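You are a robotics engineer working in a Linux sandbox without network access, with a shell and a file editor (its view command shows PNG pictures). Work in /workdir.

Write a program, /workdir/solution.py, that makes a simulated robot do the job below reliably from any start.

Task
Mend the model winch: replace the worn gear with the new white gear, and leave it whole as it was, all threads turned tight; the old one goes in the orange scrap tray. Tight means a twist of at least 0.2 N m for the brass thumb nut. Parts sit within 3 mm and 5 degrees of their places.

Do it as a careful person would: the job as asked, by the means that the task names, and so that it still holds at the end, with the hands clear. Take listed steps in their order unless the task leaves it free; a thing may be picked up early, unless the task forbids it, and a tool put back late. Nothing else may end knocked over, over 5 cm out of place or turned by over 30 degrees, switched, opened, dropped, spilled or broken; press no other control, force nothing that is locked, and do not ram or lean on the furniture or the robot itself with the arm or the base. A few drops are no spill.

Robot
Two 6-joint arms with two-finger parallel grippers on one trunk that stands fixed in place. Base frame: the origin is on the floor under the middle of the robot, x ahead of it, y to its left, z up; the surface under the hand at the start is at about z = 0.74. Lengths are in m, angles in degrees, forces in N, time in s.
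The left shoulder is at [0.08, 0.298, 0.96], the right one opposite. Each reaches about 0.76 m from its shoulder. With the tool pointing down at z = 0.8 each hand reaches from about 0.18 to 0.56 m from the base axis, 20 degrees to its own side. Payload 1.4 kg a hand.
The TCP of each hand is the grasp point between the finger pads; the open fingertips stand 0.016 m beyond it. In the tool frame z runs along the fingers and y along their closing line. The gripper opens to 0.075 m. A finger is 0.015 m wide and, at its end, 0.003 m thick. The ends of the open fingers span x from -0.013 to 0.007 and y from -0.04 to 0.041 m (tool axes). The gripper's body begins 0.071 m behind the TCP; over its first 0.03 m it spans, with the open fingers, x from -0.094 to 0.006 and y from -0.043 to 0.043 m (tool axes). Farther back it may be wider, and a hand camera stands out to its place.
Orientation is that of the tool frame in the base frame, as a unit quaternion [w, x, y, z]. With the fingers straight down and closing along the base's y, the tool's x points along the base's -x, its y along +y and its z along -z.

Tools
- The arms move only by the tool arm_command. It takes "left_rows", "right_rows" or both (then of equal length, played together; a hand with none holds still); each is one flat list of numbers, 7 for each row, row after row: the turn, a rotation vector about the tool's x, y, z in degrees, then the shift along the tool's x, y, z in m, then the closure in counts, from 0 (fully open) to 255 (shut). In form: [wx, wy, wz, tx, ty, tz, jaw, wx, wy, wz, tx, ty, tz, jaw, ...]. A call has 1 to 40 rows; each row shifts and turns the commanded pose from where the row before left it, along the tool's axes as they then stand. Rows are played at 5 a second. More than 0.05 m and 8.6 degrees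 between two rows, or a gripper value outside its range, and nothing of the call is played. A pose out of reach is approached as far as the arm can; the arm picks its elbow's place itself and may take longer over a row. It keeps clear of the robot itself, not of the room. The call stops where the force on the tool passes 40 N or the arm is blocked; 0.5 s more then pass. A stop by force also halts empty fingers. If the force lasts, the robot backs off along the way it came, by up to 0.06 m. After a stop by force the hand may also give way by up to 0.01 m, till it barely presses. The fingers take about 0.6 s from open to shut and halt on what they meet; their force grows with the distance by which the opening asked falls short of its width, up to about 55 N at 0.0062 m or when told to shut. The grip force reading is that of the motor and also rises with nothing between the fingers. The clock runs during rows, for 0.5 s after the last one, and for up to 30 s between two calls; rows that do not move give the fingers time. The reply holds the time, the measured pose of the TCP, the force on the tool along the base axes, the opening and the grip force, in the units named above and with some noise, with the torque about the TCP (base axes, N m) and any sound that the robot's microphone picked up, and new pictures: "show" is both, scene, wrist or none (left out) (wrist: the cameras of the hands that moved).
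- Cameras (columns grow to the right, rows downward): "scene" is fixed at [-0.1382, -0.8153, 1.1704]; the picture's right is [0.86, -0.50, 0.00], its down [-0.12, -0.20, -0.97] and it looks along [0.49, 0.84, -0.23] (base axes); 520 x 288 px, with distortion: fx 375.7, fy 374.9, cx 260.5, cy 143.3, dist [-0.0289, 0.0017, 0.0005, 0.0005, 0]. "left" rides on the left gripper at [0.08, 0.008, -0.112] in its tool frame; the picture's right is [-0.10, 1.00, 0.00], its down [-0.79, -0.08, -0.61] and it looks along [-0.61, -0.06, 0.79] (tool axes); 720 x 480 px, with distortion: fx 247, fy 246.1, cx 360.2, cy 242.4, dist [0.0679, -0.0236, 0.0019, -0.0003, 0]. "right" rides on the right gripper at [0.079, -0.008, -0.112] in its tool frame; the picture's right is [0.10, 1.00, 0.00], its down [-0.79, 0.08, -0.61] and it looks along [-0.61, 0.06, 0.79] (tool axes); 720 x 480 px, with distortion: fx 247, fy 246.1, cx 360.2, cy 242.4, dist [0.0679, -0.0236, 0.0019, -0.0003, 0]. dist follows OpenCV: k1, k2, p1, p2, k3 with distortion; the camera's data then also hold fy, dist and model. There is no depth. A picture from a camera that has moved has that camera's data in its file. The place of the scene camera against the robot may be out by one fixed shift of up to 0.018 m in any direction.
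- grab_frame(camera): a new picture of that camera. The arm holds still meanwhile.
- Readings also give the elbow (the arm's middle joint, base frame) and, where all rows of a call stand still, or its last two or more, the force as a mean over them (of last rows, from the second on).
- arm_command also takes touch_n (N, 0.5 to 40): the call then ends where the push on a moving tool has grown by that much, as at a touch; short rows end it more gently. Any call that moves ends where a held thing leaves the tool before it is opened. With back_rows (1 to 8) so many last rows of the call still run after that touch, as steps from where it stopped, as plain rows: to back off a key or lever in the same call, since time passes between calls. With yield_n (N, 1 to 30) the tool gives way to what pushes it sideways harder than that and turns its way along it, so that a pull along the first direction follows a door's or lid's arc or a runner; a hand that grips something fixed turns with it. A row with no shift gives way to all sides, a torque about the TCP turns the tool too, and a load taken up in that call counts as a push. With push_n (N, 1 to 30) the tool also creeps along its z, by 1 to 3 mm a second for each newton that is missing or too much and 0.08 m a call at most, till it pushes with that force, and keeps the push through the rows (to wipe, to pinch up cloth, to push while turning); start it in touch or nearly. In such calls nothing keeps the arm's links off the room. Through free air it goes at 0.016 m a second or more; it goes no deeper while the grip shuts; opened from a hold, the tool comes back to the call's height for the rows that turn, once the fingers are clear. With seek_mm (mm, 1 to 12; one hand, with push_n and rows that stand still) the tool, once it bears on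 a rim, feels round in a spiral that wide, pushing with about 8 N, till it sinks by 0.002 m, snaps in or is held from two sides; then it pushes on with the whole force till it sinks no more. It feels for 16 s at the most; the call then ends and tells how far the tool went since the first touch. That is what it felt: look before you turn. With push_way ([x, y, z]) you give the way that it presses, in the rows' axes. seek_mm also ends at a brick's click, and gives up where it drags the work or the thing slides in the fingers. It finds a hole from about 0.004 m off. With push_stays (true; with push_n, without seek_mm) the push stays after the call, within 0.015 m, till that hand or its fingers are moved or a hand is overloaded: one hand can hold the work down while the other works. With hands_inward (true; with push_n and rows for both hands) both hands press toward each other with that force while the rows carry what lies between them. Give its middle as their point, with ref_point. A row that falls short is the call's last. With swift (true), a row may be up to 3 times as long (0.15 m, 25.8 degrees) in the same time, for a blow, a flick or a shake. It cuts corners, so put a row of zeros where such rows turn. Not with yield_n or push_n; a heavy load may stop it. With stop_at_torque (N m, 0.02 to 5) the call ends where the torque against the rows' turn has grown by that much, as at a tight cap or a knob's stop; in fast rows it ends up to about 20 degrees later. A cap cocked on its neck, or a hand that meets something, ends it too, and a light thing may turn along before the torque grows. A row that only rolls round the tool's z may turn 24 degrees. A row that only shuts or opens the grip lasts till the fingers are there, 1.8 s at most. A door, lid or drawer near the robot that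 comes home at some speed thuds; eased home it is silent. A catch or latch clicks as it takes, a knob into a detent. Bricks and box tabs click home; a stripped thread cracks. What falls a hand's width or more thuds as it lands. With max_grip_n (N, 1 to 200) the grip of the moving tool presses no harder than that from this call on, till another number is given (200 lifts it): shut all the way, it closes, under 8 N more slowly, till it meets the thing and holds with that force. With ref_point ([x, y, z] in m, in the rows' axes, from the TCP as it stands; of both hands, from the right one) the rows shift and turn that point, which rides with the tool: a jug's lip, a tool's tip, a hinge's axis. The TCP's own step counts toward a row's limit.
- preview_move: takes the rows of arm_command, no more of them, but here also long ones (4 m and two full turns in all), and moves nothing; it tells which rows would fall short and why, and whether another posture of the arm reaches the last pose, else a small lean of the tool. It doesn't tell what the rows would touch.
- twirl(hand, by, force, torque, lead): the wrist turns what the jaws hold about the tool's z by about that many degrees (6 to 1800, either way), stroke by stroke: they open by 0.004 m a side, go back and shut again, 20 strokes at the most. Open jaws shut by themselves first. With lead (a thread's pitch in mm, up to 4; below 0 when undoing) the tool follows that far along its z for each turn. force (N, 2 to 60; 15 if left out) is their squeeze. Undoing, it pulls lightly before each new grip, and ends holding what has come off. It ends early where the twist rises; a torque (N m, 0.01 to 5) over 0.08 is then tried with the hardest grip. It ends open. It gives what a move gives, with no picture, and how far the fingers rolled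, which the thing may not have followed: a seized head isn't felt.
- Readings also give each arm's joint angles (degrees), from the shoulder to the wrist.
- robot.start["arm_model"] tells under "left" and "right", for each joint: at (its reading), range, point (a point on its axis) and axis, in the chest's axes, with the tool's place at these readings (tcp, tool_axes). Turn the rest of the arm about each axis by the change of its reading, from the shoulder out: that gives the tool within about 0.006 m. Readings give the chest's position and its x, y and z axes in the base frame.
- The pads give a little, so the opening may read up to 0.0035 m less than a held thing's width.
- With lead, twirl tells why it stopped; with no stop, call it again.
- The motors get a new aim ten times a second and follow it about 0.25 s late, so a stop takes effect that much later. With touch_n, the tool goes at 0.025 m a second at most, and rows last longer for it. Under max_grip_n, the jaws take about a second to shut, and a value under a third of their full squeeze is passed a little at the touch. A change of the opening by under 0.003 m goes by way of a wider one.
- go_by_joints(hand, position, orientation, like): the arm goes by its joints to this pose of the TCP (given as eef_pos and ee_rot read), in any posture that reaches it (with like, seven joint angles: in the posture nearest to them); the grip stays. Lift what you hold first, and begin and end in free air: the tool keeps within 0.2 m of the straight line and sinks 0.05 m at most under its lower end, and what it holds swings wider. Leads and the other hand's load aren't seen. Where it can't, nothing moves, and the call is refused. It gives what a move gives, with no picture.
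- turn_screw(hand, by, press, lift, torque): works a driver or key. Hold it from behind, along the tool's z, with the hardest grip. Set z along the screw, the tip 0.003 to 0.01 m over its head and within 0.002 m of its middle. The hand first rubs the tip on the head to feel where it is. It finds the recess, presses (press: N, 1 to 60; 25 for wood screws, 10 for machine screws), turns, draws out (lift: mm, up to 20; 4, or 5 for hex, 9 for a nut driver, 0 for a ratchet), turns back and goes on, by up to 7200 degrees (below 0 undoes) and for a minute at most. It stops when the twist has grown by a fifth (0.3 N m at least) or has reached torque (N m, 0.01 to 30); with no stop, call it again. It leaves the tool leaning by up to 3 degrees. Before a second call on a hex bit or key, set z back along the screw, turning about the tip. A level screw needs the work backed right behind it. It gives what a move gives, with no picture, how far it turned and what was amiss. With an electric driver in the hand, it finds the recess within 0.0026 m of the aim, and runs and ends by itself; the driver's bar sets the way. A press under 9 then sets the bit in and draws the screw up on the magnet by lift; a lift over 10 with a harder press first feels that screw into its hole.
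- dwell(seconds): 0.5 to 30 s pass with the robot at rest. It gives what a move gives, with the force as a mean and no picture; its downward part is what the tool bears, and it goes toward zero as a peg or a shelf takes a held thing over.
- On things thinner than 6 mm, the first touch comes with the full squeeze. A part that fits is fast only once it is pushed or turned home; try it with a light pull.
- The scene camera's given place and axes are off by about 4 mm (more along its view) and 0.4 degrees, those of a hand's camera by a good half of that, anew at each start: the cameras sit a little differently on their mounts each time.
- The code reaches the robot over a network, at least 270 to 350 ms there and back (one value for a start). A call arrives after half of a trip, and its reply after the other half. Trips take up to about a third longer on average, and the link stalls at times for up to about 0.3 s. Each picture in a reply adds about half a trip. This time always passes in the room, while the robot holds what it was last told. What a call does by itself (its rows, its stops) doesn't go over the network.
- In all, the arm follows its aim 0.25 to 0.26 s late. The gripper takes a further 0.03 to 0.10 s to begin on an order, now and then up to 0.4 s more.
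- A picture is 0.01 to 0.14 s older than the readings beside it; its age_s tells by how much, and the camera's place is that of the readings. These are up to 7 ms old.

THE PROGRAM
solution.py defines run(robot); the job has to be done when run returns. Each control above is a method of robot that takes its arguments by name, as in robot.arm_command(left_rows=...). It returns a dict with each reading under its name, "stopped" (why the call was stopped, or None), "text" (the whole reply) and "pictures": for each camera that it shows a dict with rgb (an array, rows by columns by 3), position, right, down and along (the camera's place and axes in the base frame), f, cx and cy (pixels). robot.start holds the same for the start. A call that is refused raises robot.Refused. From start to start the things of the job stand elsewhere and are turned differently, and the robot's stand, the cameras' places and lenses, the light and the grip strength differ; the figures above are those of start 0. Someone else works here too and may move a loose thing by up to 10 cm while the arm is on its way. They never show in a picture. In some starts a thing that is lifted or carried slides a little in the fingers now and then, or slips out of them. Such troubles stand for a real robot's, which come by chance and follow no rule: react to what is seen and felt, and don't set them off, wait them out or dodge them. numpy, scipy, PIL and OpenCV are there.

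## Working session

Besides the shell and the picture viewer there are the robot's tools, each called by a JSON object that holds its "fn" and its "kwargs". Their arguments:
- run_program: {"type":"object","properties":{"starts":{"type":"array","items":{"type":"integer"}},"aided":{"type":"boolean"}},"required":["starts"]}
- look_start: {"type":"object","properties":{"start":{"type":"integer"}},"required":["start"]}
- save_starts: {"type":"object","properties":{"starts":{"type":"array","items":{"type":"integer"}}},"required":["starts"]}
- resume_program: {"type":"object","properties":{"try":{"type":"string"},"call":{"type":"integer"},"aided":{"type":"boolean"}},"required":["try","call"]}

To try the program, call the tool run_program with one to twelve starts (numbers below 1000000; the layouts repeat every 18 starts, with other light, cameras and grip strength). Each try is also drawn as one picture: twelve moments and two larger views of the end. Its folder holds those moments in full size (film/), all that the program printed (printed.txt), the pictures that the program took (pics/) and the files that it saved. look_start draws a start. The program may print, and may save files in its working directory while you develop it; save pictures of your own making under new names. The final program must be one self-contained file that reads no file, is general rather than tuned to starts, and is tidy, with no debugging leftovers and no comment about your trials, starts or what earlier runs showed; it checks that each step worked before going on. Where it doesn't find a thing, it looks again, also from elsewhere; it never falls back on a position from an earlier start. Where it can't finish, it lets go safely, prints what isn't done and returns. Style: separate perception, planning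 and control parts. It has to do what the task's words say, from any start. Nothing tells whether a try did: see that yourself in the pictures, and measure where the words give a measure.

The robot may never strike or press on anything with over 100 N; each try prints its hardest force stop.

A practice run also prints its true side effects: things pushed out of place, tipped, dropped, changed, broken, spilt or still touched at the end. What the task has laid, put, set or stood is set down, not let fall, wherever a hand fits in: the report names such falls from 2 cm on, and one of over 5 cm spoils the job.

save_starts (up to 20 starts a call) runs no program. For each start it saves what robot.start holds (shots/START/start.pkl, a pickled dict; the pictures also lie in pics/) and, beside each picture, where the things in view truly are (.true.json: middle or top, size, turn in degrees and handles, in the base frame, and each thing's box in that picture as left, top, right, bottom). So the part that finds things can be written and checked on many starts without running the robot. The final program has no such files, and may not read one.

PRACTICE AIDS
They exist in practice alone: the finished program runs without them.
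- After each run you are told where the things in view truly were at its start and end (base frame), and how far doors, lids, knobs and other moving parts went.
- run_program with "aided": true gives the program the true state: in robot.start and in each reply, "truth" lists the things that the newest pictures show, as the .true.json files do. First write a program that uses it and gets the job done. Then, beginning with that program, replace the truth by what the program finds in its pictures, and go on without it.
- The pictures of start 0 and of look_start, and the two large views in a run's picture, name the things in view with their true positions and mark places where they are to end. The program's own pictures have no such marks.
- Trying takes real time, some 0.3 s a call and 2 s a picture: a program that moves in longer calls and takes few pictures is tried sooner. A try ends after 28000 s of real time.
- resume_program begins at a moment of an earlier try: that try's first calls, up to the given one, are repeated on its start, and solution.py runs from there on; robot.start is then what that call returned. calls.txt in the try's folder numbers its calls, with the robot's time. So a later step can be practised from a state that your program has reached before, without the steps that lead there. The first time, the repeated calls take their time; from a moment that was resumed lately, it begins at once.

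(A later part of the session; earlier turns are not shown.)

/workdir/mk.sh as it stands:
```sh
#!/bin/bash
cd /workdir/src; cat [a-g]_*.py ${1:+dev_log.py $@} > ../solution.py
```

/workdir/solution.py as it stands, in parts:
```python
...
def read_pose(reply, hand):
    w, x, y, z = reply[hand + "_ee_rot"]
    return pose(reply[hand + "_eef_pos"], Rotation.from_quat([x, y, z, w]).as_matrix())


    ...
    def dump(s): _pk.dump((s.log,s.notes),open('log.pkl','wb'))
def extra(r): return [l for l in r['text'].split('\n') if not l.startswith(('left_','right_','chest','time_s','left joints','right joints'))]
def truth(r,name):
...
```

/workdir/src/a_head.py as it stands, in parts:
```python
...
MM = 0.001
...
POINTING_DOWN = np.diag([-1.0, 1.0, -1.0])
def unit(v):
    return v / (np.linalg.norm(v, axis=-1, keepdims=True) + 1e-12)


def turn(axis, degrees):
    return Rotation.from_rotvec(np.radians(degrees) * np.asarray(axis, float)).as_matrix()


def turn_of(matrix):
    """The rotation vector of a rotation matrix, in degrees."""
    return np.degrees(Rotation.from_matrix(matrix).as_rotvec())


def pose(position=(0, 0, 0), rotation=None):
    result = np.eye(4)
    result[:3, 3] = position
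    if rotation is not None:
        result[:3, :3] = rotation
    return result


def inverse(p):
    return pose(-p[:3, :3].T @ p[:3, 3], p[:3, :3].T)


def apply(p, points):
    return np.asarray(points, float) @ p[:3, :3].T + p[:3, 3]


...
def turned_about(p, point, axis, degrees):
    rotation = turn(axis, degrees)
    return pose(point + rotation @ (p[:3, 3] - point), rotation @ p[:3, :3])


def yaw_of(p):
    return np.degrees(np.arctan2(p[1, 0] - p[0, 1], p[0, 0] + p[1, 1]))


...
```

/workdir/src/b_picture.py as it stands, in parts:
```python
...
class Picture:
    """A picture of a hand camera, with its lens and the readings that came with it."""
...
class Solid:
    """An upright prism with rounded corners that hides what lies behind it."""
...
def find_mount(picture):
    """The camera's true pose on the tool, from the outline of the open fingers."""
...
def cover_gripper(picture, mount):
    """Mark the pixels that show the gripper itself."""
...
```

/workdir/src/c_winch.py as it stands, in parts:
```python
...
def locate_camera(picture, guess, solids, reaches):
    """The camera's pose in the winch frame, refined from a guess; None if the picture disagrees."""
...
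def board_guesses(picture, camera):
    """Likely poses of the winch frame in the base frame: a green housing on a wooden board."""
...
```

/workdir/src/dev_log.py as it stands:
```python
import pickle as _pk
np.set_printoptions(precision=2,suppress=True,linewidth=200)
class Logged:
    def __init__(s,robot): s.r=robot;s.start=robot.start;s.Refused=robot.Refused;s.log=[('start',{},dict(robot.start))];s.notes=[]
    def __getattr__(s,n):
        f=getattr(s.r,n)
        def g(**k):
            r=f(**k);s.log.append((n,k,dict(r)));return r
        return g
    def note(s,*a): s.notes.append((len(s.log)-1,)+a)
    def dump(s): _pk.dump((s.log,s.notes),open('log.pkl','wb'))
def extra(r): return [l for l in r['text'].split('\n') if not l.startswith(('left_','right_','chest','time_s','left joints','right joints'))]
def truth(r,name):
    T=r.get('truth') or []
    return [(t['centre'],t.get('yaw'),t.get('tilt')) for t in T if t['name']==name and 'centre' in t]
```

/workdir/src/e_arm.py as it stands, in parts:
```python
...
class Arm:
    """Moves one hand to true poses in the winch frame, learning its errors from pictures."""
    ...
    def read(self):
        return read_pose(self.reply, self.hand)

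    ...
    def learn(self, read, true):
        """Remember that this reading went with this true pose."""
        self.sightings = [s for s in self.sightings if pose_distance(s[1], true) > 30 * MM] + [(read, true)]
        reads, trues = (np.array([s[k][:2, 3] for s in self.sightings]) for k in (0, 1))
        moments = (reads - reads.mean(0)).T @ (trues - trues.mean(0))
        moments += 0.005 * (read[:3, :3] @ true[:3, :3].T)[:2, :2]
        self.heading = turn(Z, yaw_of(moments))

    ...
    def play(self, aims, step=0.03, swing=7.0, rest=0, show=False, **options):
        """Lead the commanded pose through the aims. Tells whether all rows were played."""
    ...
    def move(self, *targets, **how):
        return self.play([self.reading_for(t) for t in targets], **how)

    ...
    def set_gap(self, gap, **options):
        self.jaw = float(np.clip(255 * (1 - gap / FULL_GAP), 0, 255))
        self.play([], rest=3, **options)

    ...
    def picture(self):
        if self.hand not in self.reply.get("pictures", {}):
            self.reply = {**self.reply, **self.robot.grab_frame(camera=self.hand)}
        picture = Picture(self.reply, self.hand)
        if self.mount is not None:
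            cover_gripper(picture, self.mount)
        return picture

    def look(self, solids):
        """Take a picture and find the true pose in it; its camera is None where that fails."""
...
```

View /workdir/v/a.png

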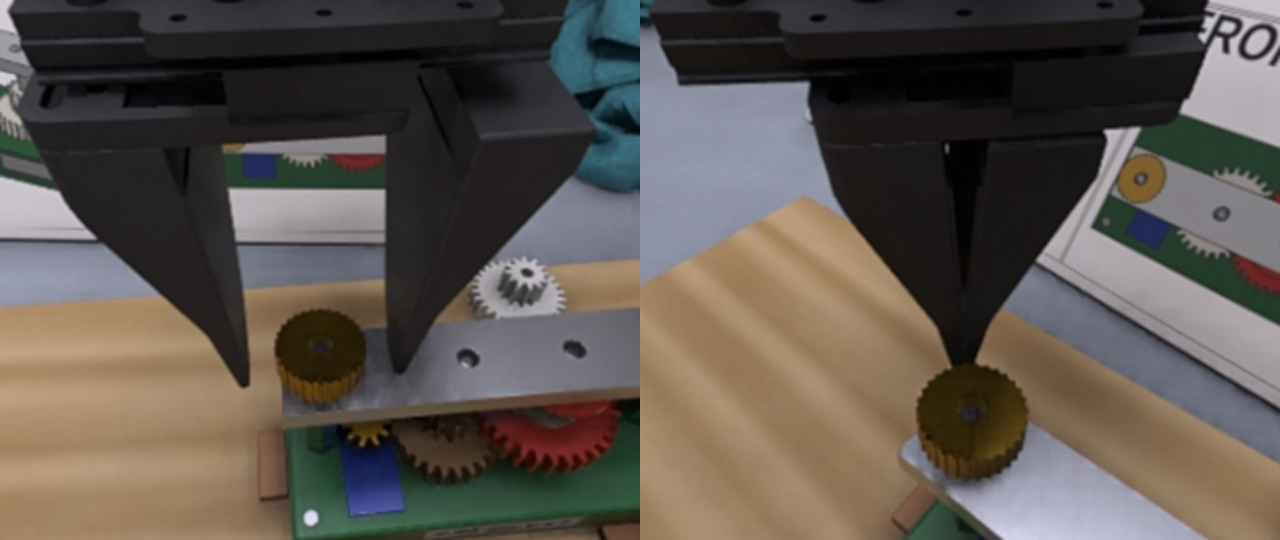

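```bash
cd /workdir; cat > src/x1.py <<'E'
SOL=[Solid((0,.0165),0,.021,.024,.036),Solid((0,.0165),0,.011,.024,.048),Solid((0,-.0165),0,.024,.034,.048),Solid((0,-.0165),0,.016,.03,.065),Solid((0,0),(.014,.074),0.0001,.066,.074)]+[Solid((0,b*.062),0,.013,.074,.088) for b in (-1,1)]
def tp(x,y,z,yaw=0): return pose(np.array([x,y,z])*MM,turn(Z,yaw)@POINTING_DOWN)
def boot(robot):
    a=Arm(robot,'left');p=a.picture();a.mount,_=find_mount(p);cover_gripper(p,a.mount);cam=a.read@a.mount
    c,f=max((locate_camera(p,inverse(g)@cam,SOL,(30,24,16,10,6,3,2,2)) for g in board_guesses(p,cam)),key=lambda x:x[1].matched)
    a.learn(a.read,c@inverse(a.mount))
    b=Arm(robot,'right');b.play([pose((0.2,-0.4,1.0),POINTING_DOWN)])
    return a
def align(a,T,sol,tol=.0006,n=6,go=True):
    if go: a.move(T,rest=1,show=True)
    for i in range(n):
        p=a.look(sol);t=a.tool;e=T[:3,3]-t[:3,3];er=turn_of(T[:3,:3]@t[:3,:3].T)
        a.robot.note('look',t,a.mount,p.camera is not None)
        if (np.hypot(*e[:2])<tol and abs(e[2])<.0015) or i==n-1: break
        a.play([pose(a.aim[:3,3]+a.heading@e*.8,turn(a.heading@er,.7)@a.aim[:3,:3])],rest=1,show=True)
    if i>2 or p.camera is None: print('align',i,e*1e3,er,p.camera is not None and round(p.fit.share,2))
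def tyaw(t): return yaw_of(t@pose(rotation=POINTING_DOWN))
def state(a,tag,name='brass thumb nut',sol=SOL):
    p=a.look(sol);t=a.tool;r=a.reply
    a.robot.note(tag,t,a.mount,p.camera is not None)
    print(tag,r['time_s'],t[:3,3]*1e3,round(tyaw(t)),'gap %.1f'%(a.gap*1e3),a.force,r['left_ft_torque'],r['stopped'],truth(r,name),[x for x in extra(r) if 'sound' in x or 'hear' in x])
E
cat > src/x2.py <<'E'
def run(robot):
    robot=Logged(robot)
    try:
        a=boot(robot)
        align(a,tp(-20,30,140),SOL,.01,2)
        a.set_gap(.042)
        align(a,tp(0,62,112,-90),SOL)
        z=91.5
        for k in range(3):
            align(a,tp(0,62,z,-90),SOL,.001)
            a.jaw=255;a.play([],rest=7,show=True,max_grip_n=40);state(a,'shut')
            for j in range(3):
                c=a.aim[:3,3]
                a.play([turned_about(a.aim,c,Z,60)],rest=1,show=True);state(a,'turn')
            a.jaw=255*(1-42/75);a.play([],rest=4,show=True);state(a,'open')
    finally: robot.dump()
E
./mk.sh x1.py x2.py
```

```text
(no output)
```

{"fn": "run_program", "kwargs": {"starts": [8], "aided": true}}

```text
start 8: the program ran to its end; ended at 74 s after 25 calls; force stops 0; side effects: none; picture: runs/009_start8/film.png
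truly, at the start (base frame, m): white gear middle [0.505, 0.039, 0.765], turned 19.0 degrees; winch drum middle [0.43, 0.068, 0.798], turned -90.0 degrees; bearing bar middle [0.43, 0.085, 0.823], turned -90.0 degrees; brass thumb nut middle [0.43, 0.147, 0.834], turned -90.0 degrees; brass thumb nut middle [0.43, 0.023, 0.834], turned -90.0 degrees; worn gear middle [0.43, 0.101, 0.789], turned -90.0 degrees; orange scrap tray top [0.449, -0.093, 0.757], turned -107.0 degrees; winch housing middle [0.43, 0.085, 0.796], turned -90.0 degrees; winch repair board middle [0.39, 0.085, 0.75], turned -90.0 degrees; orange scrap tray middle [0.449, -0.093, 0.763], turned -107.0 degrees; winch leaflet middle [0.678, 0.241, 0.873], turned -96.0 degrees; folded club t-shirt middle [0.39, -0.313, 0.771], turned -89.0 degrees; folded club t-shirt middle [0.398, -0.308, 0.75], turned -91.0 degrees
truly, at the end (base frame, m): white gear middle [0.505, 0.039, 0.765], turned 19.0 degrees; winch drum middle [0.43, 0.069, 0.798], turned -90.0 degrees; bearing bar middle [0.43, 0.085, 0.823], turned -90.0 degrees; brass thumb nut middle [0.43, 0.147, 0.836], turned 89.0 degrees; brass thumb nut middle [0.43, 0.023, 0.834], turned -90.0 degrees; worn gear middle [0.43, 0.102, 0.789], turned -90.0 degrees; orange scrap tray top [0.449, -0.093, 0.757], turned -107.0 degrees; winch housing middle [0.43, 0.085, 0.796], turned -90.0 degrees; winch repair board middle [0.39, 0.085, 0.75], turned -90.0 degrees; orange scrap tray middle [0.449, -0.093, 0.763], turned -107.0 degrees; winch leaflet middle [0.678, 0.241, 0.873], turned -96.0 degrees; folded club t-shirt middle [0.39, -0.313, 0.771], turned -89.0 degrees; folded club t-shirt middle [0.398, -0.308, 0.75], turned -91.0 degrees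; teal club t-shirt middle [0.704, -0.107, 0.775], its own corners (two of the hem, then the upper outer ends) [[0.73, -0.15, 0.741], [0.693, -0.11, 0.741], [0.729, 0.003, 0.741], [0.738, -0.077, 0.741]], the middle of its top edge [0.723, -0.083, 0.806], 16% lying open
shut 17.3 [ 0.18 61.25 91.88] -90 gap 24.9 [-0.9   0.36  0.2 ] [0.01, -0.03, 0.03] None [([0.43, 0.147, 0.834], -90.0, 0), ([0.43, 0.023, 0.834], -90.0, 0)] []
turn 20.4 [ 0.93 61.91 91.49] -31 gap 24.9 [ 1.2 -0.2  1. ] [0.0, 0.23, -0.01] None [([0.43, 0.147, 0.835], -32.0, 0), ([0.43, 0.023, 0.834], -90.0, 0)] []
turn 23.5 [-0.68 62.88 91.98] 29 gap 24.9 [ 2.3 -0.7  2.9] [0.57, 0.27, -0.08] None [([0.429, 0.147, 0.835], 28.0, 1), ([0.43, 0.023, 0.835], -90.0, 1)] []
turn 26.5 [-2.37 62.6  92.37] 89 gap 25.0 [1.2 1.2 3.3] [0.09, 0.39, -0.01] None [([0.427, 0.147, 0.836], 89.0, 2), ([0.428, 0.023, 0.836], -90.0, 2)] []
open 28.6 [-0.33 62.11 93.  ] 90 gap 42.0 [0.42 0.08 0.67] [0.01, 0.07, -0.01] None [([0.43, 0.147, 0.835], 89.0, 0), ([0.43, 0.023, 0.834], -90.0, 0)] []
shut 39.5 [ 0.42 61.53 91.8 ] -90 gap 25.1 [ 0.7  -0.04 -0.13] [-0.02, -0.07, 0.03] None [([0.43, 0.147, 0.835], 89.0, 0), ([0.43, 0.023, 0.834], -90.0, 0)] []
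turn 42.6 [ 0.44 62.29 91.73] -31 gap 25.1 [-0.2  0.1 -0.1] [0.2, 0.0, -0.06] None [([0.43, 0.147, 0.835], 148.0, 0), ([0.43, 0.023, 0.834], -89.0, 0)] []
turn 45.7 [-1.3  62.88 91.93] 29 gap 25.1 [-1.3 -0.9  0.7] [0.46, 0.2, -0.04] None [([0.429, 0.148, 0.836], -152.0, 1), ([0.429, 0.024, 0.836], -89.0, 1)] []
turn 48.8 [-2.5  62.18 92.57] 89 gap 25.2 [ 2.6 -1.6  0.9] [0.13, 0.35, -0.01] None [([0.427, 0.147, 0.837], -91.0, 2), ([0.428, 0.023, 0.836], -89.0, 2)] []
open 50.9 [-2.82 62.32 93.39] 89 gap 41.9 [ 1.25 -0.28 -0.13] [0.02, 0.03, 0.0] None [([0.43, 0.147, 0.835], -91.0, 0), ([0.43, 0.023, 0.834], -89.0, 0)] []
shut 61.8 [-0.05 62.47 91.97] -90 gap 24.9 [ 1.13 -0.29 -0.05] [0.02, 0.17, 0.03] None [([0.43, 0.147, 0.836], -90.0, 0), ([0.43, 0.023, 0.835], -90.0, 0)] []
turn 64.9 [-0.51 62.64 91.74] -32 gap 24.9 [-0.5 -0.3  0.6] [0.15, 0.15, -0.04] None [([0.429, 0.147, 0.836], -32.0, 0), ([0.43, 0.023, 0.835], -90.0, 0)] []
turn 68.0 [-1.55 62.39 91.8 ] 29 gap 24.9 [ 3.3 -1.9  1.5] [0.53, 0.3, -0.07] None [([0.429, 0.148, 0.836], 28.0, 0), ([0.43, 0.024, 0.835], -90.0, 0)] []
turn 71.1 [-2.54 61.44 92.47] 89 gap 24.9 [ 2.6 -0.3  1.5] [0.09, 0.26, -0.02] None [([0.427, 0.147, 0.837], 89.0, 2), ([0.428, 0.023, 0.836], -90.0, 2)] []
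open 73.2 [-3.96 61.91 92.52] 90 gap 41.8 [ 1.17 -0.36  0.21] [-0.01, 0.06, -0.02] None [([0.43, 0.147, 0.836], 89.0, 0), ([0.43, 0.023, 0.834], -90.0, 0)] []
```

```bash
cd /workdir; cat > an4.py <<'E'
import sys,pickle
exec(open('solution.py').read())
log,notes=pickle.load(open(sys.argv[1]+'/log.pkl','rb'))
for n in notes:
    i,tag,t=n[:3];r=log[i][2];rd=read_pose(r,'left')
    print(i,tag,round(tyaw(t)),t[:3,3]*1e3,'zaxis',np.degrees(t[:2,2]),'read z',np.degrees(rd[:2,2]),'dR',turn_of(t[:3,:3]@rd[:3,:3].T),'dp',(t[:3,3]-rd[:3,3]+[.43,.085,.753])*1e3)
E
python an4.py runs/009_start8 | head -32; python - <<'E'
import pickle
s=pickle.load(open('/workdir/shots/8/start.pkl','rb'));print(s['arm_model']['left'])
E
```

```text
2 look 0 [-18.73  32.   139.16] zaxis [0.17 0.1 ] read z [-2.29 -0.59] dR [ 0.68 -2.46 -0.75] dp [-0.03 -0.3  -0.54]
4 look -90 [ -0.05  61.68 112.24] zaxis [-0.65  0.09] read z [-2.91 -0.51] dR [ 0.58 -2.27 -0.89] dp [ 0.75 -1.22  1.84]
5 look -90 [-2.37 62.86 93.88] zaxis [-0.02 -0.19] read z [-2.18 -0.75] dR [ 0.54 -2.17 -0.91] dp [ 0.63 -0.94  2.08]
6 look -90 [-0.48 61.88 92.02] zaxis [-0.05 -0.2 ] read z [-2.34 -0.75] dR [ 0.53 -2.29 -0.92] dp [ 0.92 -1.32  2.02]
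7 shut -90 [ 0.18 61.25 91.88] zaxis [0.06 0.13] read z [-2.26 -0.51] dR [ 0.62 -2.33 -0.85] dp [ 0.48 -1.65  2.08]
8 turn -31 [ 0.93 61.91 91.49] zaxis [ 1.37 -0.73] read z [-0.86 -1.43] dR [ 0.71 -2.25 -1.29] dp [-0.27 -1.79  0.39]
9 turn 29 [-0.68 62.88 91.98] zaxis [4.03 0.68] read z [ 1.62 -0.28] dR [ 1.02 -2.42 -1.12] dp [-1.38 -1.72  0.48]
10 turn 89 [-2.37 62.6  92.37] zaxis [2.81 1.56] read z [1.13 0.49] dR [ 1.1  -1.66 -0.99] dp [-0.17 -1.5   1.47]
11 open 90 [-0.33 62.11 93.  ] zaxis [3.89 1.41] read z [1.78 0.5 ] dR [ 0.96 -2.1  -0.92] dp [-0.73 -0.99  2.3 ]
12 look -90 [ 0.59 61.89 89.06] zaxis [-0.38 -0.09] read z [-2.5  -0.76] dR [ 0.64 -2.13 -0.95] dp [ 0.89 -1.71  1.76]
13 look -90 [-0.16 61.04 90.55] zaxis [-0.3  -0.04] read z [-2.51 -0.59] dR [ 0.53 -2.21 -1.03] dp [ 1.14 -2.26  1.85]
14 shut -90 [ 0.42 61.53 91.8 ] zaxis [-0.19  0.15] read z [-2.27 -0.5 ] dR [ 0.63 -2.08 -1.  ] dp [ 1.22 -2.27  1.6 ]
15 turn -31 [ 0.44 62.29 91.73] zaxis [ 1.89 -1.08] read z [-0.25 -1.83] dR [ 0.77 -2.17 -1.23] dp [ 0.34 -2.11  0.63]
16 turn 29 [-1.3  62.88 91.93] zaxis [4.3  0.73] read z [ 1.87 -0.33] dR [ 1.12 -2.43 -1.19] dp [-1.   -2.22  0.63]
17 turn 89 [-2.5  62.18 92.57] zaxis [2.91 1.73] read z [1.29 0.65] dR [ 1.12 -1.6  -1.13] dp [-0.1  -2.52  0.97]
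18 open 89 [-2.82 62.32 93.39] zaxis [3.41 1.59] read z [1.37 0.74] dR [ 0.9  -2.02 -1.05] dp [-0.72 -1.88  1.89]
19 look -90 [-0.1  61.32 88.61] zaxis [-0.35  0.06] read z [-2.43 -0.52] dR [ 0.55 -2.09 -1.07] dp [ 1.2  -1.98  1.61]
20 look -90 [-0.93 61.92 90.58] zaxis [-0.13 -0.06] read z [-2.18 -0.75] dR [ 0.67 -2.06 -1.09] dp [ 1.57 -2.08  1.48]
21 shut -90 [-0.05 62.47 91.97] zaxis [ 0.53 -0.06] read z [-1.78 -0.66] dR [ 0.6  -2.31 -0.93] dp [ 0.55 -1.73  2.07]
22 turn -32 [-0.51 62.64 91.74] zaxis [ 1.87 -0.73] read z [-0.17 -1.5 ] dR [ 0.79 -2.06 -1.27] dp [ 0.69 -2.26  0.34]
23 turn 29 [-1.55 62.39 91.8 ] zaxis [3.99 0.8 ] read z [ 1.62 -0.28] dR [ 1.14 -2.38 -1.26] dp [-1.15 -2.01  0.3 ]
24 turn 89 [-2.54 61.44 92.47] zaxis [2.82 1.74] read z [1.21 0.89] dR [ 0.88 -1.59 -1.07] dp [ 0.06 -2.36  1.17]
25 open 90 [-3.96 61.91 92.52] zaxis [3.46 1.56] read z [1.37 0.74] dR [ 0.87 -2.07 -1.14] dp [-1.06 -2.09  1.92]
{'at': [11.08, 16.65, 0.0, 85.98, 77.36, 90.42, 11.07], 'range': [[-148.0, 173.0], [-88.0, 118.0], [0.0, 0.0], [2.0, 175.0], [-88.0, 88.0], [2.0, 178.0], [-118.0, 118.0]], 'point': [[0.06, 0.3, -0.0409], [0.0796, 0.2961, 0.0], [0.0796, 0.2961, 0.0], [0.1539, 0.2816, 0.2529], [0.4014, 0.2331, 0.2579], [0.4401, 0.2256, 0.1839], [0.4014, 0.2334, 0.1486]], 'axis': [[0.0, 0.0, -1.0], [0.1922, 0.9814, 0.0], [0.0, 0.0, 0.0], [0.1922, 0.9814, 0.0], [0.1922, 0.9814, 0.0], [0.9814, -0.1922, 0.0001], [-0.0015, -0.0071, 1.0]], 'slides': [False, False, False, False, False, False, False], 'tcp': [0.3576, 0.2343, 0.0175], 'tool_axes': [[-1.0, 0.0002, -0.0015], [0.0002, 1.0, 0.0071], [0.0015, 0.0071, -1.0]]}
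```

```bash
cd /workdir; cat > src/e_arm.py <<'E'
# ======================================================================================
# Control: one arm
# ======================================================================================

FULL_GAP = 75 * MM


class Trouble(Exception):
    """A step could not be finished."""


class ErrorMap:
    """Relates a hand's readings to its true poses, by blending what pictures have shown."""

    def __init__(self, wrist):
        self.wrist = wrist
        self.sightings = []
        self.heading = np.eye(3)

    def learn(self, read, true):
        self.sightings = [s for s in self.sightings if pose_distance(s[1], true) > 25 * MM] + [(read, true)]
        reads, trues = (np.array([apply(s[k], self.wrist)[:2] for s in self.sightings]) for k in (0, 1))
        moments = (reads - reads.mean(0)).T @ (trues - trues.mean(0))
        self.heading = turn(Z, yaw_of(moments + 0.005 * (read[:3, :3] @ true[:3, :3].T)[:2, :2]))

    def convert(self, given, source, target, heading):
        weights = np.array([(pose_distance(s[source], given) + 5 * MM) ** -3 for s in self.sightings])
        weights[-1] *= 3
        weights /= weights.sum()
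        wrists = [apply(s[target], self.wrist) + heading @ (apply(given, self.wrist) - apply(s[source], self.wrist))
                  for s in self.sightings]
        errors = Rotation.from_matrix([s[target][:3, :3] @ s[source][:3, :3].T for s in self.sightings])
        rotation = errors.mean(weights).as_matrix() @ given[:3, :3]
        return pose(weights @ wrists - rotation @ self.wrist, rotation)

    def reading_for(self, true):
        return self.convert(true, 1, 0, self.heading)

    def true_for(self, reading):
        return self.convert(reading, 0, 1, self.heading.T)


class Arm:
    """Moves one hand to true poses in the winch frame."""

    def __init__(self, robot, hand):
        self.robot, self.hand = robot, hand
        self.reply = robot.start
        self.chain = Chain(robot.start, hand)
        self.errors = ErrorMap(self.chain.wrist)
        self.aim = self.read
        self.goal = None
        self.lead = np.zeros(6)
        self.jaw = 0
        self.mount = None

    @property
    def read(self):
        return read_pose(self.reply, self.hand)

    @property
    def tool(self):
        return self.errors.true_for(self.read)

    @property
    def gap(self):
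        return self.reply[self.hand + "_finger_gap"]

    @property
    def force(self):
        return np.array(self.reply.get(self.hand + "_mean force", self.reply[self.hand + "_ft_force"]))

    def play(self, aims, rest=0, show=False, **options):
        """Lead the commanded pose through the aims, one a row. Tells whether all were played."""
        rows, at = [], self.aim
        for aim in [p for far in aims for p in [far]]:
            for step in steps_between(at, aim, 0.045, 8.5):
                local = inverse(at) @ step
                rows.append([*turn_of(local[:3, :3]), *local[:3, 3], self.jaw])
                at = step
        rows += [[0, 0, 0, 0, 0, 0, self.jaw]] * rest
        for first in range(0, len(rows), 40):
            flat = [float(x) for row in rows[first:first + 40] for x in row]
            shown = {"show": "wrist"} if show and first + 40 >= len(rows) else {}
            self.reply = self.robot.arm_command(**{self.hand + "_rows": flat}, **shown, **options)
            if self.reply["stopped"] or "out of reach" in self.reply["text"]:
                self.aim, self.goal = self.read, None
                return False
        self.aim = at
        return True

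    def aim_for(self, true):
        return offset_by(self.errors.reading_for(true), self.lead)

    def move(self, *targets, step=0.025, swing=7.5, **how):
        """Go straight through the true poses."""
        path, at = [], self.tool if self.goal is None else self.goal
        for target in targets:
            path += steps_between(at, target, step, swing)
            at = target
        self.goal = at
        return self.play([self.aim_for(p) for p in path], **how)

    def correct(self, gain=0.8, **how):
        """Lead the command on by what the hand still lacks to its goal."""
        aim = offset_by(self.aim, gain * offset_between(self.read, self.errors.reading_for(self.goal)))
        self.lead = offset_between(self.errors.reading_for(self.goal), aim)
        return self.play([aim], **how)

    def set_gap(self, gap, rest=3, **options):
        self.jaw = float(np.clip(255 * (1 - gap / FULL_GAP), 0, 255))
        self.play([], rest=rest, **options)

    def picture(self):
        if self.hand not in self.reply.get("pictures", {}):
            self.reply = {**self.reply, **self.robot.grab_frame(camera=self.hand)}
        picture = Picture(self.reply, self.hand)
        if self.mount is not None:
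            cover_gripper(picture, self.mount)
        return picture

    def look(self, solids):
        """Take a picture and find the true pose in it; its camera is None where that fails."""
        picture = self.picture()
        guess = self.tool @ self.mount
        for reaches in ((5, 3, 2, 2), (14, 9, 5, 3, 2, 2), (28, 20, 14, 9, 5, 3, 2, 2)):
            camera, fit = locate_camera(picture, guess, solids, reaches)
            if fit.share > 0.6 and fit.matched > 50:
                picture.camera, picture.fit = camera, fit
                self.errors.learn(self.read, camera @ inverse(self.mount))
                break
        return picture


E
cat >> src/a_head.py <<'E'
def offset_between(a, b):
    """Turn (degrees) and shift that take pose a to pose b."""
    return np.r_[turn_of(b[:3, :3] @ a[:3, :3].T), b[:3, 3] - a[:3, 3]]


def offset_by(p, offset):
    return pose(p[:3, 3] + offset[3:], turn(offset[:3], 1) @ p[:3, :3])


def pose_distance(a, b):
    offset = offset_between(a, b)
    return np.linalg.norm(offset[3:]) + 1 * MM * np.linalg.norm(offset[:3])


def steps_between(a, b, step, swing):
    """Poses on the straight way from a to b, without a, no more than step and swing apart."""
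    offset = offset_between(a, b)
    count = int(max(1, np.ceil(np.linalg.norm(offset[3:]) / step), np.ceil(np.linalg.norm(offset[:3]) / swing)))
    return [offset_by(a, offset * k / count) for k in range(1, count + 1)]


E
cat > src/d_plan.py <<'E'
# ======================================================================================
# Planning: what an arm can reach
# ======================================================================================

class Chain:
    """The joints of one arm, in the base frame as the motors read it."""

    def __init__(self, start, hand):
        model = start["arm_model"][hand]
        chest = pose(start["chest position"], np.array(start["chest axes"], float).T)
        self.used = np.flatnonzero(np.linalg.norm(model["axis"], axis=1) > 0.5)
        self.rest = np.array(model["at"], float)[self.used]
        self.range = np.array(model["range"], float)[self.used]
        self.points = apply(chest, np.array(model["point"])[self.used])
        self.axes = unit(np.array(model["axis"], float)[self.used]) @ chest[:3, :3].T
        self.tool = chest @ pose(model["tcp"], Rotation.from_matrix(np.array(model["tool_axes"]).T).as_matrix())
        self.wrist = apply(inverse(self.tool), self.points[-1])

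    def forward(self, angles):
        """The tool's pose, and its turn (degrees) and shift for each degree of each joint."""
        moved, axes, points = np.eye(4), [], []
        turns = Rotation.from_rotvec(self.axes * np.radians(angles - self.rest)[:, None]).as_matrix()
        for axis, point, rotation in zip(self.axes, self.points, turns):
            axes.append(moved[:3, :3] @ axis)
            points.append(apply(moved, point))
            moved = moved @ pose(point - rotation @ point, rotation)
        tool = moved @ self.tool
        return tool, np.hstack([axes, np.radians(np.cross(axes, tool[:3, 3] - points))]).T

    def solve(self, target, angles):
        """Joint angles for a pose, from a first guess; None where there are none."""
        for _ in range(25):
            tool, slopes = self.forward(angles)
            miss = offset_between(tool, target)
            if np.abs(miss[:3]).max() < 0.2 and np.abs(miss[3:]).max() < 0.5 * MM:
                return angles
            step = np.linalg.lstsq(slopes, miss, rcond=1e-5)[0]
            angles = angles + step * min(1, 30 / np.abs(step).max())
        return None


E
cat > src/x1.py <<'E'
SOL=[Solid((0,.0165),0,.021,.024,.036),Solid((0,.0165),0,.011,.024,.048),Solid((0,-.0165),0,.024,.034,.048),Solid((0,-.0165),0,.016,.03,.065),Solid((0,0),(.014,.074),0.0001,.066,.074)]+[Solid((0,b*.062),0,.013,.074,.088) for b in (-1,1)]
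def tp(x,y,z,yaw=0,tilt=0): return pose(np.array([x,y,z])*MM,turn(Z,yaw)@turn(Y,-tilt)@POINTING_DOWN)
def boot(robot):
    a=Arm(robot,'left');p=a.picture();a.mount,_=find_mount(p);cover_gripper(p,a.mount);cam=a.read@a.mount
    c,f=max((locate_camera(p,inverse(g)@cam,SOL,(30,24,16,10,6,3,2,2)) for g in board_guesses(p,cam)),key=lambda x:x[1].matched)
    a.errors.learn(a.read,c@inverse(a.mount))
    b=Arm(robot,'right');b.play([pose((0.2,-0.4,1.0),POINTING_DOWN)])
    return a
def align(a,T,sol,tol=.0006,n=6,go=True,ztol=.0015):
    if go: a.move(T,rest=1,show=True)
    for i in range(n):
        p=a.look(sol);t=a.tool;e=T[:3,3]-t[:3,3];er=turn_of(T[:3,:3]@t[:3,:3].T)
        a.robot.note('look',t,a.mount,p.camera is not None)
        if (np.hypot(*e[:2])<tol and abs(e[2])<ztol) or i==n-1: break
        a.correct(rest=1,show=True)
    if i>3 or p.camera is None: print('align',i,e*1e3,er,p.camera is not None and round(p.fit.share,2))
def tyaw(t): return yaw_of(t@pose(rotation=POINTING_DOWN))
def state(a,tag,name='brass thumb nut',sol=SOL,n=1):
    p=a.look(sol);t=a.tool;r=a.reply
    a.robot.note(tag,t,a.mount,p.camera is not None)
    print(tag,r['time_s'],(t[:3,3]*1e3).round(1),round(tyaw(t)),'gap %.1f'%(a.gap*1e3),a.force.round(1),r['left_ft_torque'][2],r['stopped'] or '',truth(r,name)[:n],*[x for x in extra(r) if not x.startswith('stopped')])
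E
cat > src/x2.py <<'E'
def run(robot):
    robot=Logged(robot)
    try:
        a=boot(robot)
        align(a,tp(-20,30,140),SOL,.01,2)
        a.set_gap(.040)
        align(a,tp(0,62,112,-120),SOL)
        z=91.5
        for k in range(16):
            align(a,tp(0,62,z,-120),SOL,.001)
            a.set_gap(0,rest=6,max_grip_n=40)
            a.move(tp(0,62,z+.4,-15),tp(0,62,z+.8,90),rest=2,show=True);state(a,'turn')
            nz=truth(a.reply,'brass thumb nut')[0][0][2]
            z=91.5+(nz-.834)*1e3
            if nz>.8445: break
            a.set_gap(.040)
            a.move(tp(0,62,z,-15))
    finally: robot.dump()
E
./mk.sh x1.py x2.py
```

```text
(no output)
```

{"fn": "run_program", "kwargs": {"starts": [8], "aided": true}}

```text
start 8: the program ran to its end; ended at 395 s after 129 calls; force stops 0; side effects: none; picture: runs/010_start8/film.png
truly, at the start (base frame, m): white gear middle [0.505, 0.039, 0.765], turned 19.0 degrees; winch drum middle [0.43, 0.068, 0.798], turned -90.0 degrees; bearing bar middle [0.43, 0.085, 0.823], turned -90.0 degrees; brass thumb nut middle [0.43, 0.147, 0.834], turned -90.0 degrees; brass thumb nut middle [0.43, 0.023, 0.834], turned -90.0 degrees; worn gear middle [0.43, 0.101, 0.789], turned -90.0 degrees; orange scrap tray top [0.449, -0.093, 0.757], turned -107.0 degrees; winch housing middle [0.43, 0.085, 0.796], turned -90.0 degrees; winch repair board middle [0.39, 0.085, 0.75], turned -90.0 degrees; orange scrap tray middle [0.449, -0.093, 0.763], turned -107.0 degrees; winch leaflet middle [0.678, 0.241, 0.873], turned -96.0 degrees; folded club t-shirt middle [0.39, -0.313, 0.771], turned -89.0 degrees; folded club t-shirt middle [0.398, -0.308, 0.75], turned -91.0 degrees
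truly, at the end (base frame, m): white gear middle [0.505, 0.039, 0.765], turned 18.0 degrees; winch drum middle [0.43, 0.068, 0.798], turned -90.0 degrees; bearing bar middle [0.43, 0.085, 0.823], turned -90.0 degrees; brass thumb nut middle [0.429, 0.146, 0.84], turned 14.0 degrees; brass thumb nut middle [0.43, 0.023, 0.834], turned -90.0 degrees; worn gear middle [0.43, 0.101, 0.789], turned -90.0 degrees; orange scrap tray top [0.449, -0.093, 0.757], turned -107.0 degrees; winch housing middle [0.43, 0.085, 0.796], turned -90.0 degrees; winch repair board middle [0.39, 0.085, 0.75], turned -90.0 degrees; orange scrap tray middle [0.449, -0.093, 0.763], turned -107.0 degrees; winch leaflet middle [0.678, 0.241, 0.873], turned -96.0 degrees; folded club t-shirt middle [0.39, -0.313, 0.771], turned -89.0 degrees; folded club t-shirt middle [0.398, -0.308, 0.75], turned -91.0 degrees; teal club t-shirt middle [0.704, -0.107, 0.775], its own corners (two of the hem, then the upper outer ends) [[0.73, -0.15, 0.741], [0.693, -0.11, 0.741], [0.729, 0.003, 0.741], [0.738, -0.077, 0.741]], the middle of its top edge [0.723, -0.083, 0.806], 16% lying open
turn 27.5 [-0.2 61.8 92.2] 89 gap 25.0 [ 0.  -0.7  1.3] -0.02  [([0.43, 0.147, 0.835], 119.0, 0)]
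turn 50.2 [-0.5 61.3 92.4] 90 gap 24.8 [ 3.  -0.9 -0. ] -0.01  [([0.429, 0.147, 0.836], -31.0, 0)]
turn 74.5 [-0.3 61.  96.3] 89 gap 24.8 [ 1.6 -1.1  0.8] -0.02  [([0.43, 0.147, 0.836], 178.0, 0)]
turn 99.1 [-0.2 62.5 93.3] 90 gap 24.8 [ 1.8 -1.3 -0.1] -0.01  [([0.429, 0.147, 0.837], 27.0, 0)]
align 4 [-0.09 -0.34 -0.69] [-0.19  0.24  0.02] 0.95
turn 125.3 [-0.8 61.2 96.2] 89 gap 25.1 [ 1.  -1.3  0. ] -0.03  [([0.43, 0.147, 0.838], -123.0, 0)]
turn 148.1 [-0.4 62.2 96. ] 90 gap 24.7 [ 2.  -0.7  0.4] -0.02  [([0.43, 0.147, 0.838], 87.0, 0)]
turn 172.4 [-0.4 62.6 97.3] 89 gap 24.5 [ 1.4 -0.7  1.2] -0.03  [([0.43, 0.147, 0.838], -64.0, 0)]
turn 196.7 [-0.3 62.  95.2] 89 gap 24.9 [ 0.5 -0.4  3. ] -0.01  [([0.43, 0.147, 0.839], 144.0, 0)]
align 5 [ 0.23 -0.56 -1.69] [-0.03  0.11 -0.03] 0.92
turn 224.0 [-0.4 61.8 98.3] 89 gap 24.6 [0.4 0.6 2.6] -0.02  [([0.431, 0.147, 0.84], -7.0, 0)]
turn 245.3 [-0.2 62.5 97.1] 89 gap 24.8 [ 1.5 -0.9  0.4] -0.03  [([0.43, 0.147, 0.84], -158.0, 0)]
turn 266.6 [-0.2 62.  97.9] 89 gap 24.6 [ 1.4 -0.5 -0.1] -0.01  [([0.43, 0.147, 0.841], 51.0, 1)]
align 5 [ 0.07  0.97 -0.87] [0.09 0.05 0.14] 0.95
turn 293.9 [-0.2 62.6 99.7] 90 gap 24.4 [ 1.6 -0.5  0.9] -0.01  [([0.431, 0.147, 0.841], -103.0, 1)]
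align 5 [1.34 0.89 1.89] [ 0.01 -0.3  -0.04] 0.9
turn 321.4 [-0.3 63.6 96.4] 90 gap 24.2 [ 0.3 -0.2  1.9] 0.03  [([0.43, 0.147, 0.841], 107.0, 2)]
turn 342.9 [-0.  62.1 98.4] 89 gap 24.5 [ 1.6 -0.3  0.8] 0.0  [([0.431, 0.147, 0.841], -46.0, 1)]
turn 366.1 [-0.7 61.8 98.9] 89 gap 24.4 [ 1.6 -0.6 -0.6] -0.02  [([0.429, 0.147, 0.841], 164.0, 0)]
turn 388.9 [-0.9 62.5 99.3] 90 gap 24.3 [ 0.1  0.2 -0.6] -0.02  [([0.429, 0.146, 0.841], 14.0, 1)]
```

```bash
cd /workdir; ls -la --time-style=full-iso runs/010_start8 solution.py; ls runs/010_start8/pics/*.png | wc -l; ls -la --time-style=full-iso runs/010_start8/pics | sed -n '4,8p;$p'; df -h . | tail -1; grep -n "" runs/010_start8/calls.txt | sed -n '80,92p'; python - <<'E'
import pickle
log,notes=pickle.load(open('/workdir/runs/010_start8/log.pkl','rb'))
print([(n[0],log[n[0]][2]['time_s']) for n in notes if n[1]=='turn'])
print(log[20][2].keys()); print([t for t in log[notes[5][0]][2]['truth'] if 'nut' in t['name'] or 'hous' in t['name']])
E
```

```text
-rw-r--r-- 1 agent agent 32081 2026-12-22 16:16:39.954031670 +0000 solution.py

runs/010_start8:
total 84504
drwxr-xr-x  4 agent agent     4096 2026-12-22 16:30:02.802070051 +0000 .
drwxr-xr-x 10 agent agent     4096 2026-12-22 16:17:17.410033460 +0000 ..
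-rw-r--r--  1 agent agent     2952 1970-01-01 00:00:00.000000000 +0000 calls.txt
drwxr-xr-x  2 agent agent     4096 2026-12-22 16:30:02.782070050 +0000 film
-rw-r--r--  1 agent agent  1353818 1970-01-01 00:00:00.000000000 +0000 film.png
-rw-r--r--  1 agent agent 85114922 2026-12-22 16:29:33.794068664 +0000 log.pkl
drwxr-xr-x  2 agent agent     4096 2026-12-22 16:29:26.636040750 +0000 pics
-rw-r--r--  1 agent agent     1782 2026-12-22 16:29:26.686068324 +0000 printed.txt
-rw-r--r--  1 agent agent    32081 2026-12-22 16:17:17.417052210 +0000 solution.py
82
-rw-r--r-- 1 agent agent    276 1970-01-01 00:00:00.000000000 +0000 000_left.json
-rw-r--r-- 1 agent agent 396507 1970-01-01 00:00:00.000000000 +0000 000_left.png
-rw-r--r-- 1 agent agent    278 1970-01-01 00:00:00.000000000 +0000 000_right.json
-rw-r--r-- 1 agent agent 428883 1970-01-01 00:00:00.000000000 +0000 000_right.png
-rw-r--r-- 1 agent agent    276 1970-01-01 00:00:00.000000000 +0000 000_scene.json
-rw-r--r-- 1 agent agent 452358 1970-01-01 00:00:00.000000000 +0000 163_left.png
/dev/vda        252G  1.9G   80G   3% /
80:80 238.0 s arm_command
81:81 245.3 s arm_command
82:82 247.2 s arm_command
83:83 251.1 s arm_command
84:84 255.2 s arm_command
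85:85 256.6 s arm_command
86:86 259.3 s arm_command
87:87 266.6 s arm_command
88:88 268.5 s arm_command
89:89 272.4 s arm_command
90:90 276.5 s arm_command
91:91 278.0 s arm_command
92:92 279.5 s arm_command
[(10, 27.5), (17, 50.2), (25, 74.5), (33, 99.1), (42, 125.3), (49, 148.1), (57, 172.4), (65, 196.7), (75, 224.0), (81, 245.3), (87, 266.6), (97, 293.9), (107, 321.4), (113, 342.9), (120, 366.1), (127, 388.9)]
dict_keys(['stopped', 'text', 'time_s', 'left_eef_pos', 'left_ee_rot', 'left_ft_force', 'left_ft_torque', 'left_finger_gap', 'left_grip_force', 'left_joint angles', 'left_elbow', 'right_eef_pos', 'right_ee_rot', 'right_ft_force', 'right_ft_torque', 'right_finger_gap', 'right_grip_force', 'right_joint angles', 'right_elbow', "left joints allow a turn about the tool's z of", 'chest position', 'chest axes', 'truth', 'pictures'])
[{'name': 'brass thumb nut', 'centre': [0.43, 0.147, 0.834], 'size': [0.026, 0.026, 0.014], 'yaw': -90.0, 'tilt': 0, 'foot_top_z': [0.827, 0.841]}, {'name': 'brass thumb nut', 'centre': [0.43, 0.023, 0.834], 'size': [0.026, 0.026, 0.014], 'yaw': -90.0, 'tilt': 0, 'foot_top_z': [0.827, 0.841]}, {'name': 'winch housing', 'centre': [0.43, 0.085, 0.796], 'size': [0.15, 0.07, 0.086], 'yaw': -90.0, 'tilt': 0, 'foot_top_z': [0.753, 0.839]}]
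```

```bash
cd /workdir; for d in runs/*; do echo $d $(stat -c %y $d/solution.py | cut -c12-19) $(stat -c %y $d/printed.txt 2>/dev/null| cut -c12-19) $(stat -c %y $d/film 2>/dev/null| cut -c12-19) pics $(ls $d/pics/*.png 2>/dev/null| wc -l) $(tail -1 $d/calls.txt 2>/dev/null); done; stat -c '%y %n' runs/010_start8/pics/* | grep -v 1970 | head; ps aux | head -20; nproc
```

```text
runs/002_start0 14:14:56 14:15:48 14:15:56 pics 15 24 39.8 s arm_command
runs/003_start0 14:17:38 14:19:27 14:19:36 pics 3 127 134.1 s arm_command
runs/004_start11 14:24:20 14:26:21 14:26:32 pics 42 39 74.8 s arm_command
runs/004_start8 14:24:20 14:26:24 14:26:35 pics 42 39 78.4 s arm_command
runs/005_start8 14:32:17 14:33:29 14:35:18 pics 7 90 125.8 s arm_command
runs/008_start8 15:52:46 15:54:15 15:54:24 pics 14 17 76.4 s grab_frame
runs/009_start8 15:59:52 16:02:52 16:03:13 pics 26 25 73.2 s arm_command
runs/010_start8 16:17:17 16:29:26 16:30:02 pics 82 129 394.7 s arm_command
USER       PID %CPU %MEM    VSZ   RSS TTY      STAT START   TIME COMMAND
root         1  0.2  0.3  65056 13012 ?        S<Ll 14:07   0:19 /process_api --firecracker-init --addr 0.0.0.0:2024 --max-ws-buffer-size 32768 --block-local-connections --log-vsock-port 5002 --control-vsock-port 5001 --listen-vsock-port 2024 --tcp-readiness-only --auth-required
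root         2  0.0  0.0      0     0 ?        S    14:07   0:00 [kthreadd]
root         3  0.0  0.0      0     0 ?        S    14:07   0:00 [pool_workqueue_release]
root         4  0.0  0.0      0     0 ?        I<   14:07   0:00 [kworker/R-rcu_gp]
root         5  0.0  0.0      0     0 ?        I<   14:07   0:00 [kworker/R-sync_wq]
root         6  0.0  0.0      0     0 ?        I<   14:07   0:00 [kworker/R-kvfree_rcu_reclaim]
root         7  0.0  0.0      0     0 ?        I<   14:07   0:00 [kworker/R-slub_flushwq]
root         8  0.0  0.0      0     0 ?        I<   14:07   0:00 [kworker/R-netns]
root        10  0.0  0.0      0     0 ?        I<   14:07   0:00 [kworker/0:0H-kblockd]
root        12  0.0  0.0      0     0 ?        I    14:07   0:00 [kworker/u8:0-ext4-rsv-conversion]
root        13  0.0  0.0      0     0 ?        I<   14:07   0:00 [kworker/R-mm_percpu_wq]
root        14  0.0  0.0      0     0 ?        S    14:07   0:00 [ksoftirqd/0]
root        15  0.0  0.0      0     0 ?        I    14:07   0:00 [rcu_preempt]
root        16  0.0  0.0      0     0 ?        S    14:07   0:00 [rcu_exp_par_gp_kthread_worker/0]
root        17  0.0  0.0      0     0 ?        S    14:07   0:00 [rcu_exp_gp_kthread_worker]
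root        18  0.0  0.0      0     0 ?        S    14:07   0:00 [migration/0]
root        19  0.0  0.0      0     0 ?        I<   14:07   0:00 [kworker/R-vmap_drain]
root        20  0.0  0.0      0     0 ?        I<   14:07   0:00 [kworker/R-vmap_drain_helpers]
root        21  0.0  0.0      0     0 ?        S    14:07   0:00 [cpuhp/0]
2
```

```bash
cd /workdir; cat > src/dev_log.py <<'E'
import pickle as _pk, os as _os
np.set_printoptions(precision=2,suppress=True,linewidth=200)
def _pack(r):
    r=dict(r)
    if r.get('pictures'): r['pictures']={k:({**v,'rgb':cv2.imencode('.png',np.asarray(v['rgb']),[cv2.IMWRITE_PNG_COMPRESSION,1])[1].tobytes()} if not isinstance(v['rgb'],bytes) else v) for k,v in r['pictures'].items()}
    return r
def unpack(r):
    r=dict(r)
    if r.get('pictures'): r['pictures']={k:({**v,'rgb':cv2.imdecode(np.frombuffer(v['rgb'],np.uint8),1)} if isinstance(v['rgb'],bytes) else v) for k,v in r['pictures'].items()}
    return r
def stream(folder):
    with open(folder+'/log.pkl','rb') as f:
        while True:
            try: e=_pk.load(f)
            except (EOFError,_pk.UnpicklingError): return
            if isinstance(e[0],list):
                for x in e[0]: yield ('call',)+x
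                for n in e[1]: yield ('note',)+n
            else: yield e
def load(folder):
    E=list(stream(folder));return [e[1:] for e in E if e[0]=='call'],[e[1:] for e in E if e[0]=='note']
class Logged:
    def __init__(s,robot,replay=None,out='log.pkl'):
        s.r=robot;s.Refused=robot.Refused;s.n=0;s.upto=0;s.start=robot.start
        if replay:
            s.old=(e for e in stream('/workdir/runs/'+replay[0]) if e[0]=='call');s.upto=replay[1];s.start=unpack(next(s.old)[3])
        s.f=open(out,'wb');s.put('call','start',{},_pack(s.start))
    def put(s,*e): _pk.dump(e,s.f);s.f.flush()
    @property
    def live(s): return s.n>=s.upto
    def __getattr__(s,n):
        def g(**k):
            if s.n<s.upto:
                _,name,args,r=next(s.old)
                if name!=n or args.keys()!=k.keys() or any(np.shape(args[x])!=np.shape(k[x]) for x in k): print('REPLAY DIFFERS',s.n+1,name,n)
                k=args
            else: r=getattr(s.r,n)(**k)
            s.n+=1;s.put('call',n,k,_pack(r));return unpack(r)
        return g
    def note(s,*a): s.put('note',s.n,*a)
    def dump(s): s.f.close()
def extra(r): return [l for l in r['text'].split('\n') if not l.startswith(('left_','right_','chest','time_s','left joints','right joints'))]
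def truth(r,name):
    T=r.get('truth') or []
    return [(t['centre'],t.get('yaw'),t.get('tilt')) for t in T if t['name']==name and 'centre' in t]
E
sed -i "s/^    print(tag,r\['time_s'\]/    if a.robot.live: print(a.robot.n,tag,r['time_s']/; s/^    if i>3 or p.camera is None:/    if a.robot.live and (i>3 or p.camera is None):/" src/x1.py
cat > src/x2.py <<'E'
def stroke(a,y,z,y0,y1,dz=0):
    a.set_gap(0,rest=4,max_grip_n=40)
    a.move(tp(0,y,z+dz/2,(y0+y1)/2),tp(0,y,z+dz,y1),swing=8.3,rest=0)
def run(robot):
    robot=Logged(robot,('010_start8',87))
    try:
        a=boot(robot)
        align(a,tp(-20,30,140),SOL,.01,2)
        a.set_gap(.040)
        align(a,tp(0,62,112,-120),SOL)
        z=91.5
        for k in range(16):
            align(a,tp(0,62,z,-120),SOL,.001)
            a.set_gap(0,rest=6,max_grip_n=40)
            a.move(tp(0,62,z+.4,-15),tp(0,62,z+.8,90),rest=2,show=True);state(a,'turn')
            nz=truth(a.reply,'brass thumb nut')[0][0][2]
            z=91.5+(nz-.834)*1e3
            if k==10: break
            a.set_gap(.040)
            a.move(tp(0,62,z,-15))
        a.move(tp(0,62,103,90),step=.002,rest=2,show=True);state(a,'lift')
        a.move(tp(0,62,118,90),step=.004,rest=2,show=True);state(a,'lift')
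        align(a,tp(-90,130,60,0),SOL,.003,1);state(a,'over')
        a.move(tp(-90,130,16,0),step=.008,rest=2,show=True);state(a,'down')
        a.set_gap(.04)
        a.move(tp(-90,130,60,0),rest=1,show=True);state(a,'up')
        a.move(tp(-30,90,130,0),rest=1,show=True);state(a,'up')
        align(a,tp(0,-62,112,-135),SOL,.002)
        z=93
        for k in range(11):
            align(a,tp(0,-62,z,-135),SOL,.0015,n=3,ztol=.002,go=k==0)
            stroke(a,-62,z,-135,75,.6);z+=.58
            if k==10: break
            a.set_gap(.040,rest=2)
            a.move(tp(0,-62,z+2,-30),tp(0,-62,z,-135),swing=17,swift=True,rest=1,show=True);state(a,'back',n=2)
        a.move(tp(0,-62,118,75),step=.003,rest=2,show=True);state(a,'lift',n=2)
        align(a,tp(-90,-110,60,0),SOL,.003,1)
        a.move(tp(-90,-110,17.5,0),step=.008,rest=2,show=True);state(a,'down',n=2)
        a.set_gap(.045)
        a.move(tp(-90,-110,60,0),tp(-30,0,130,0),rest=1,show=True);state(a,'up',n=2)
    finally: robot.dump()
E
./mk.sh x1.py x2.py
```

```text
(no output)
```

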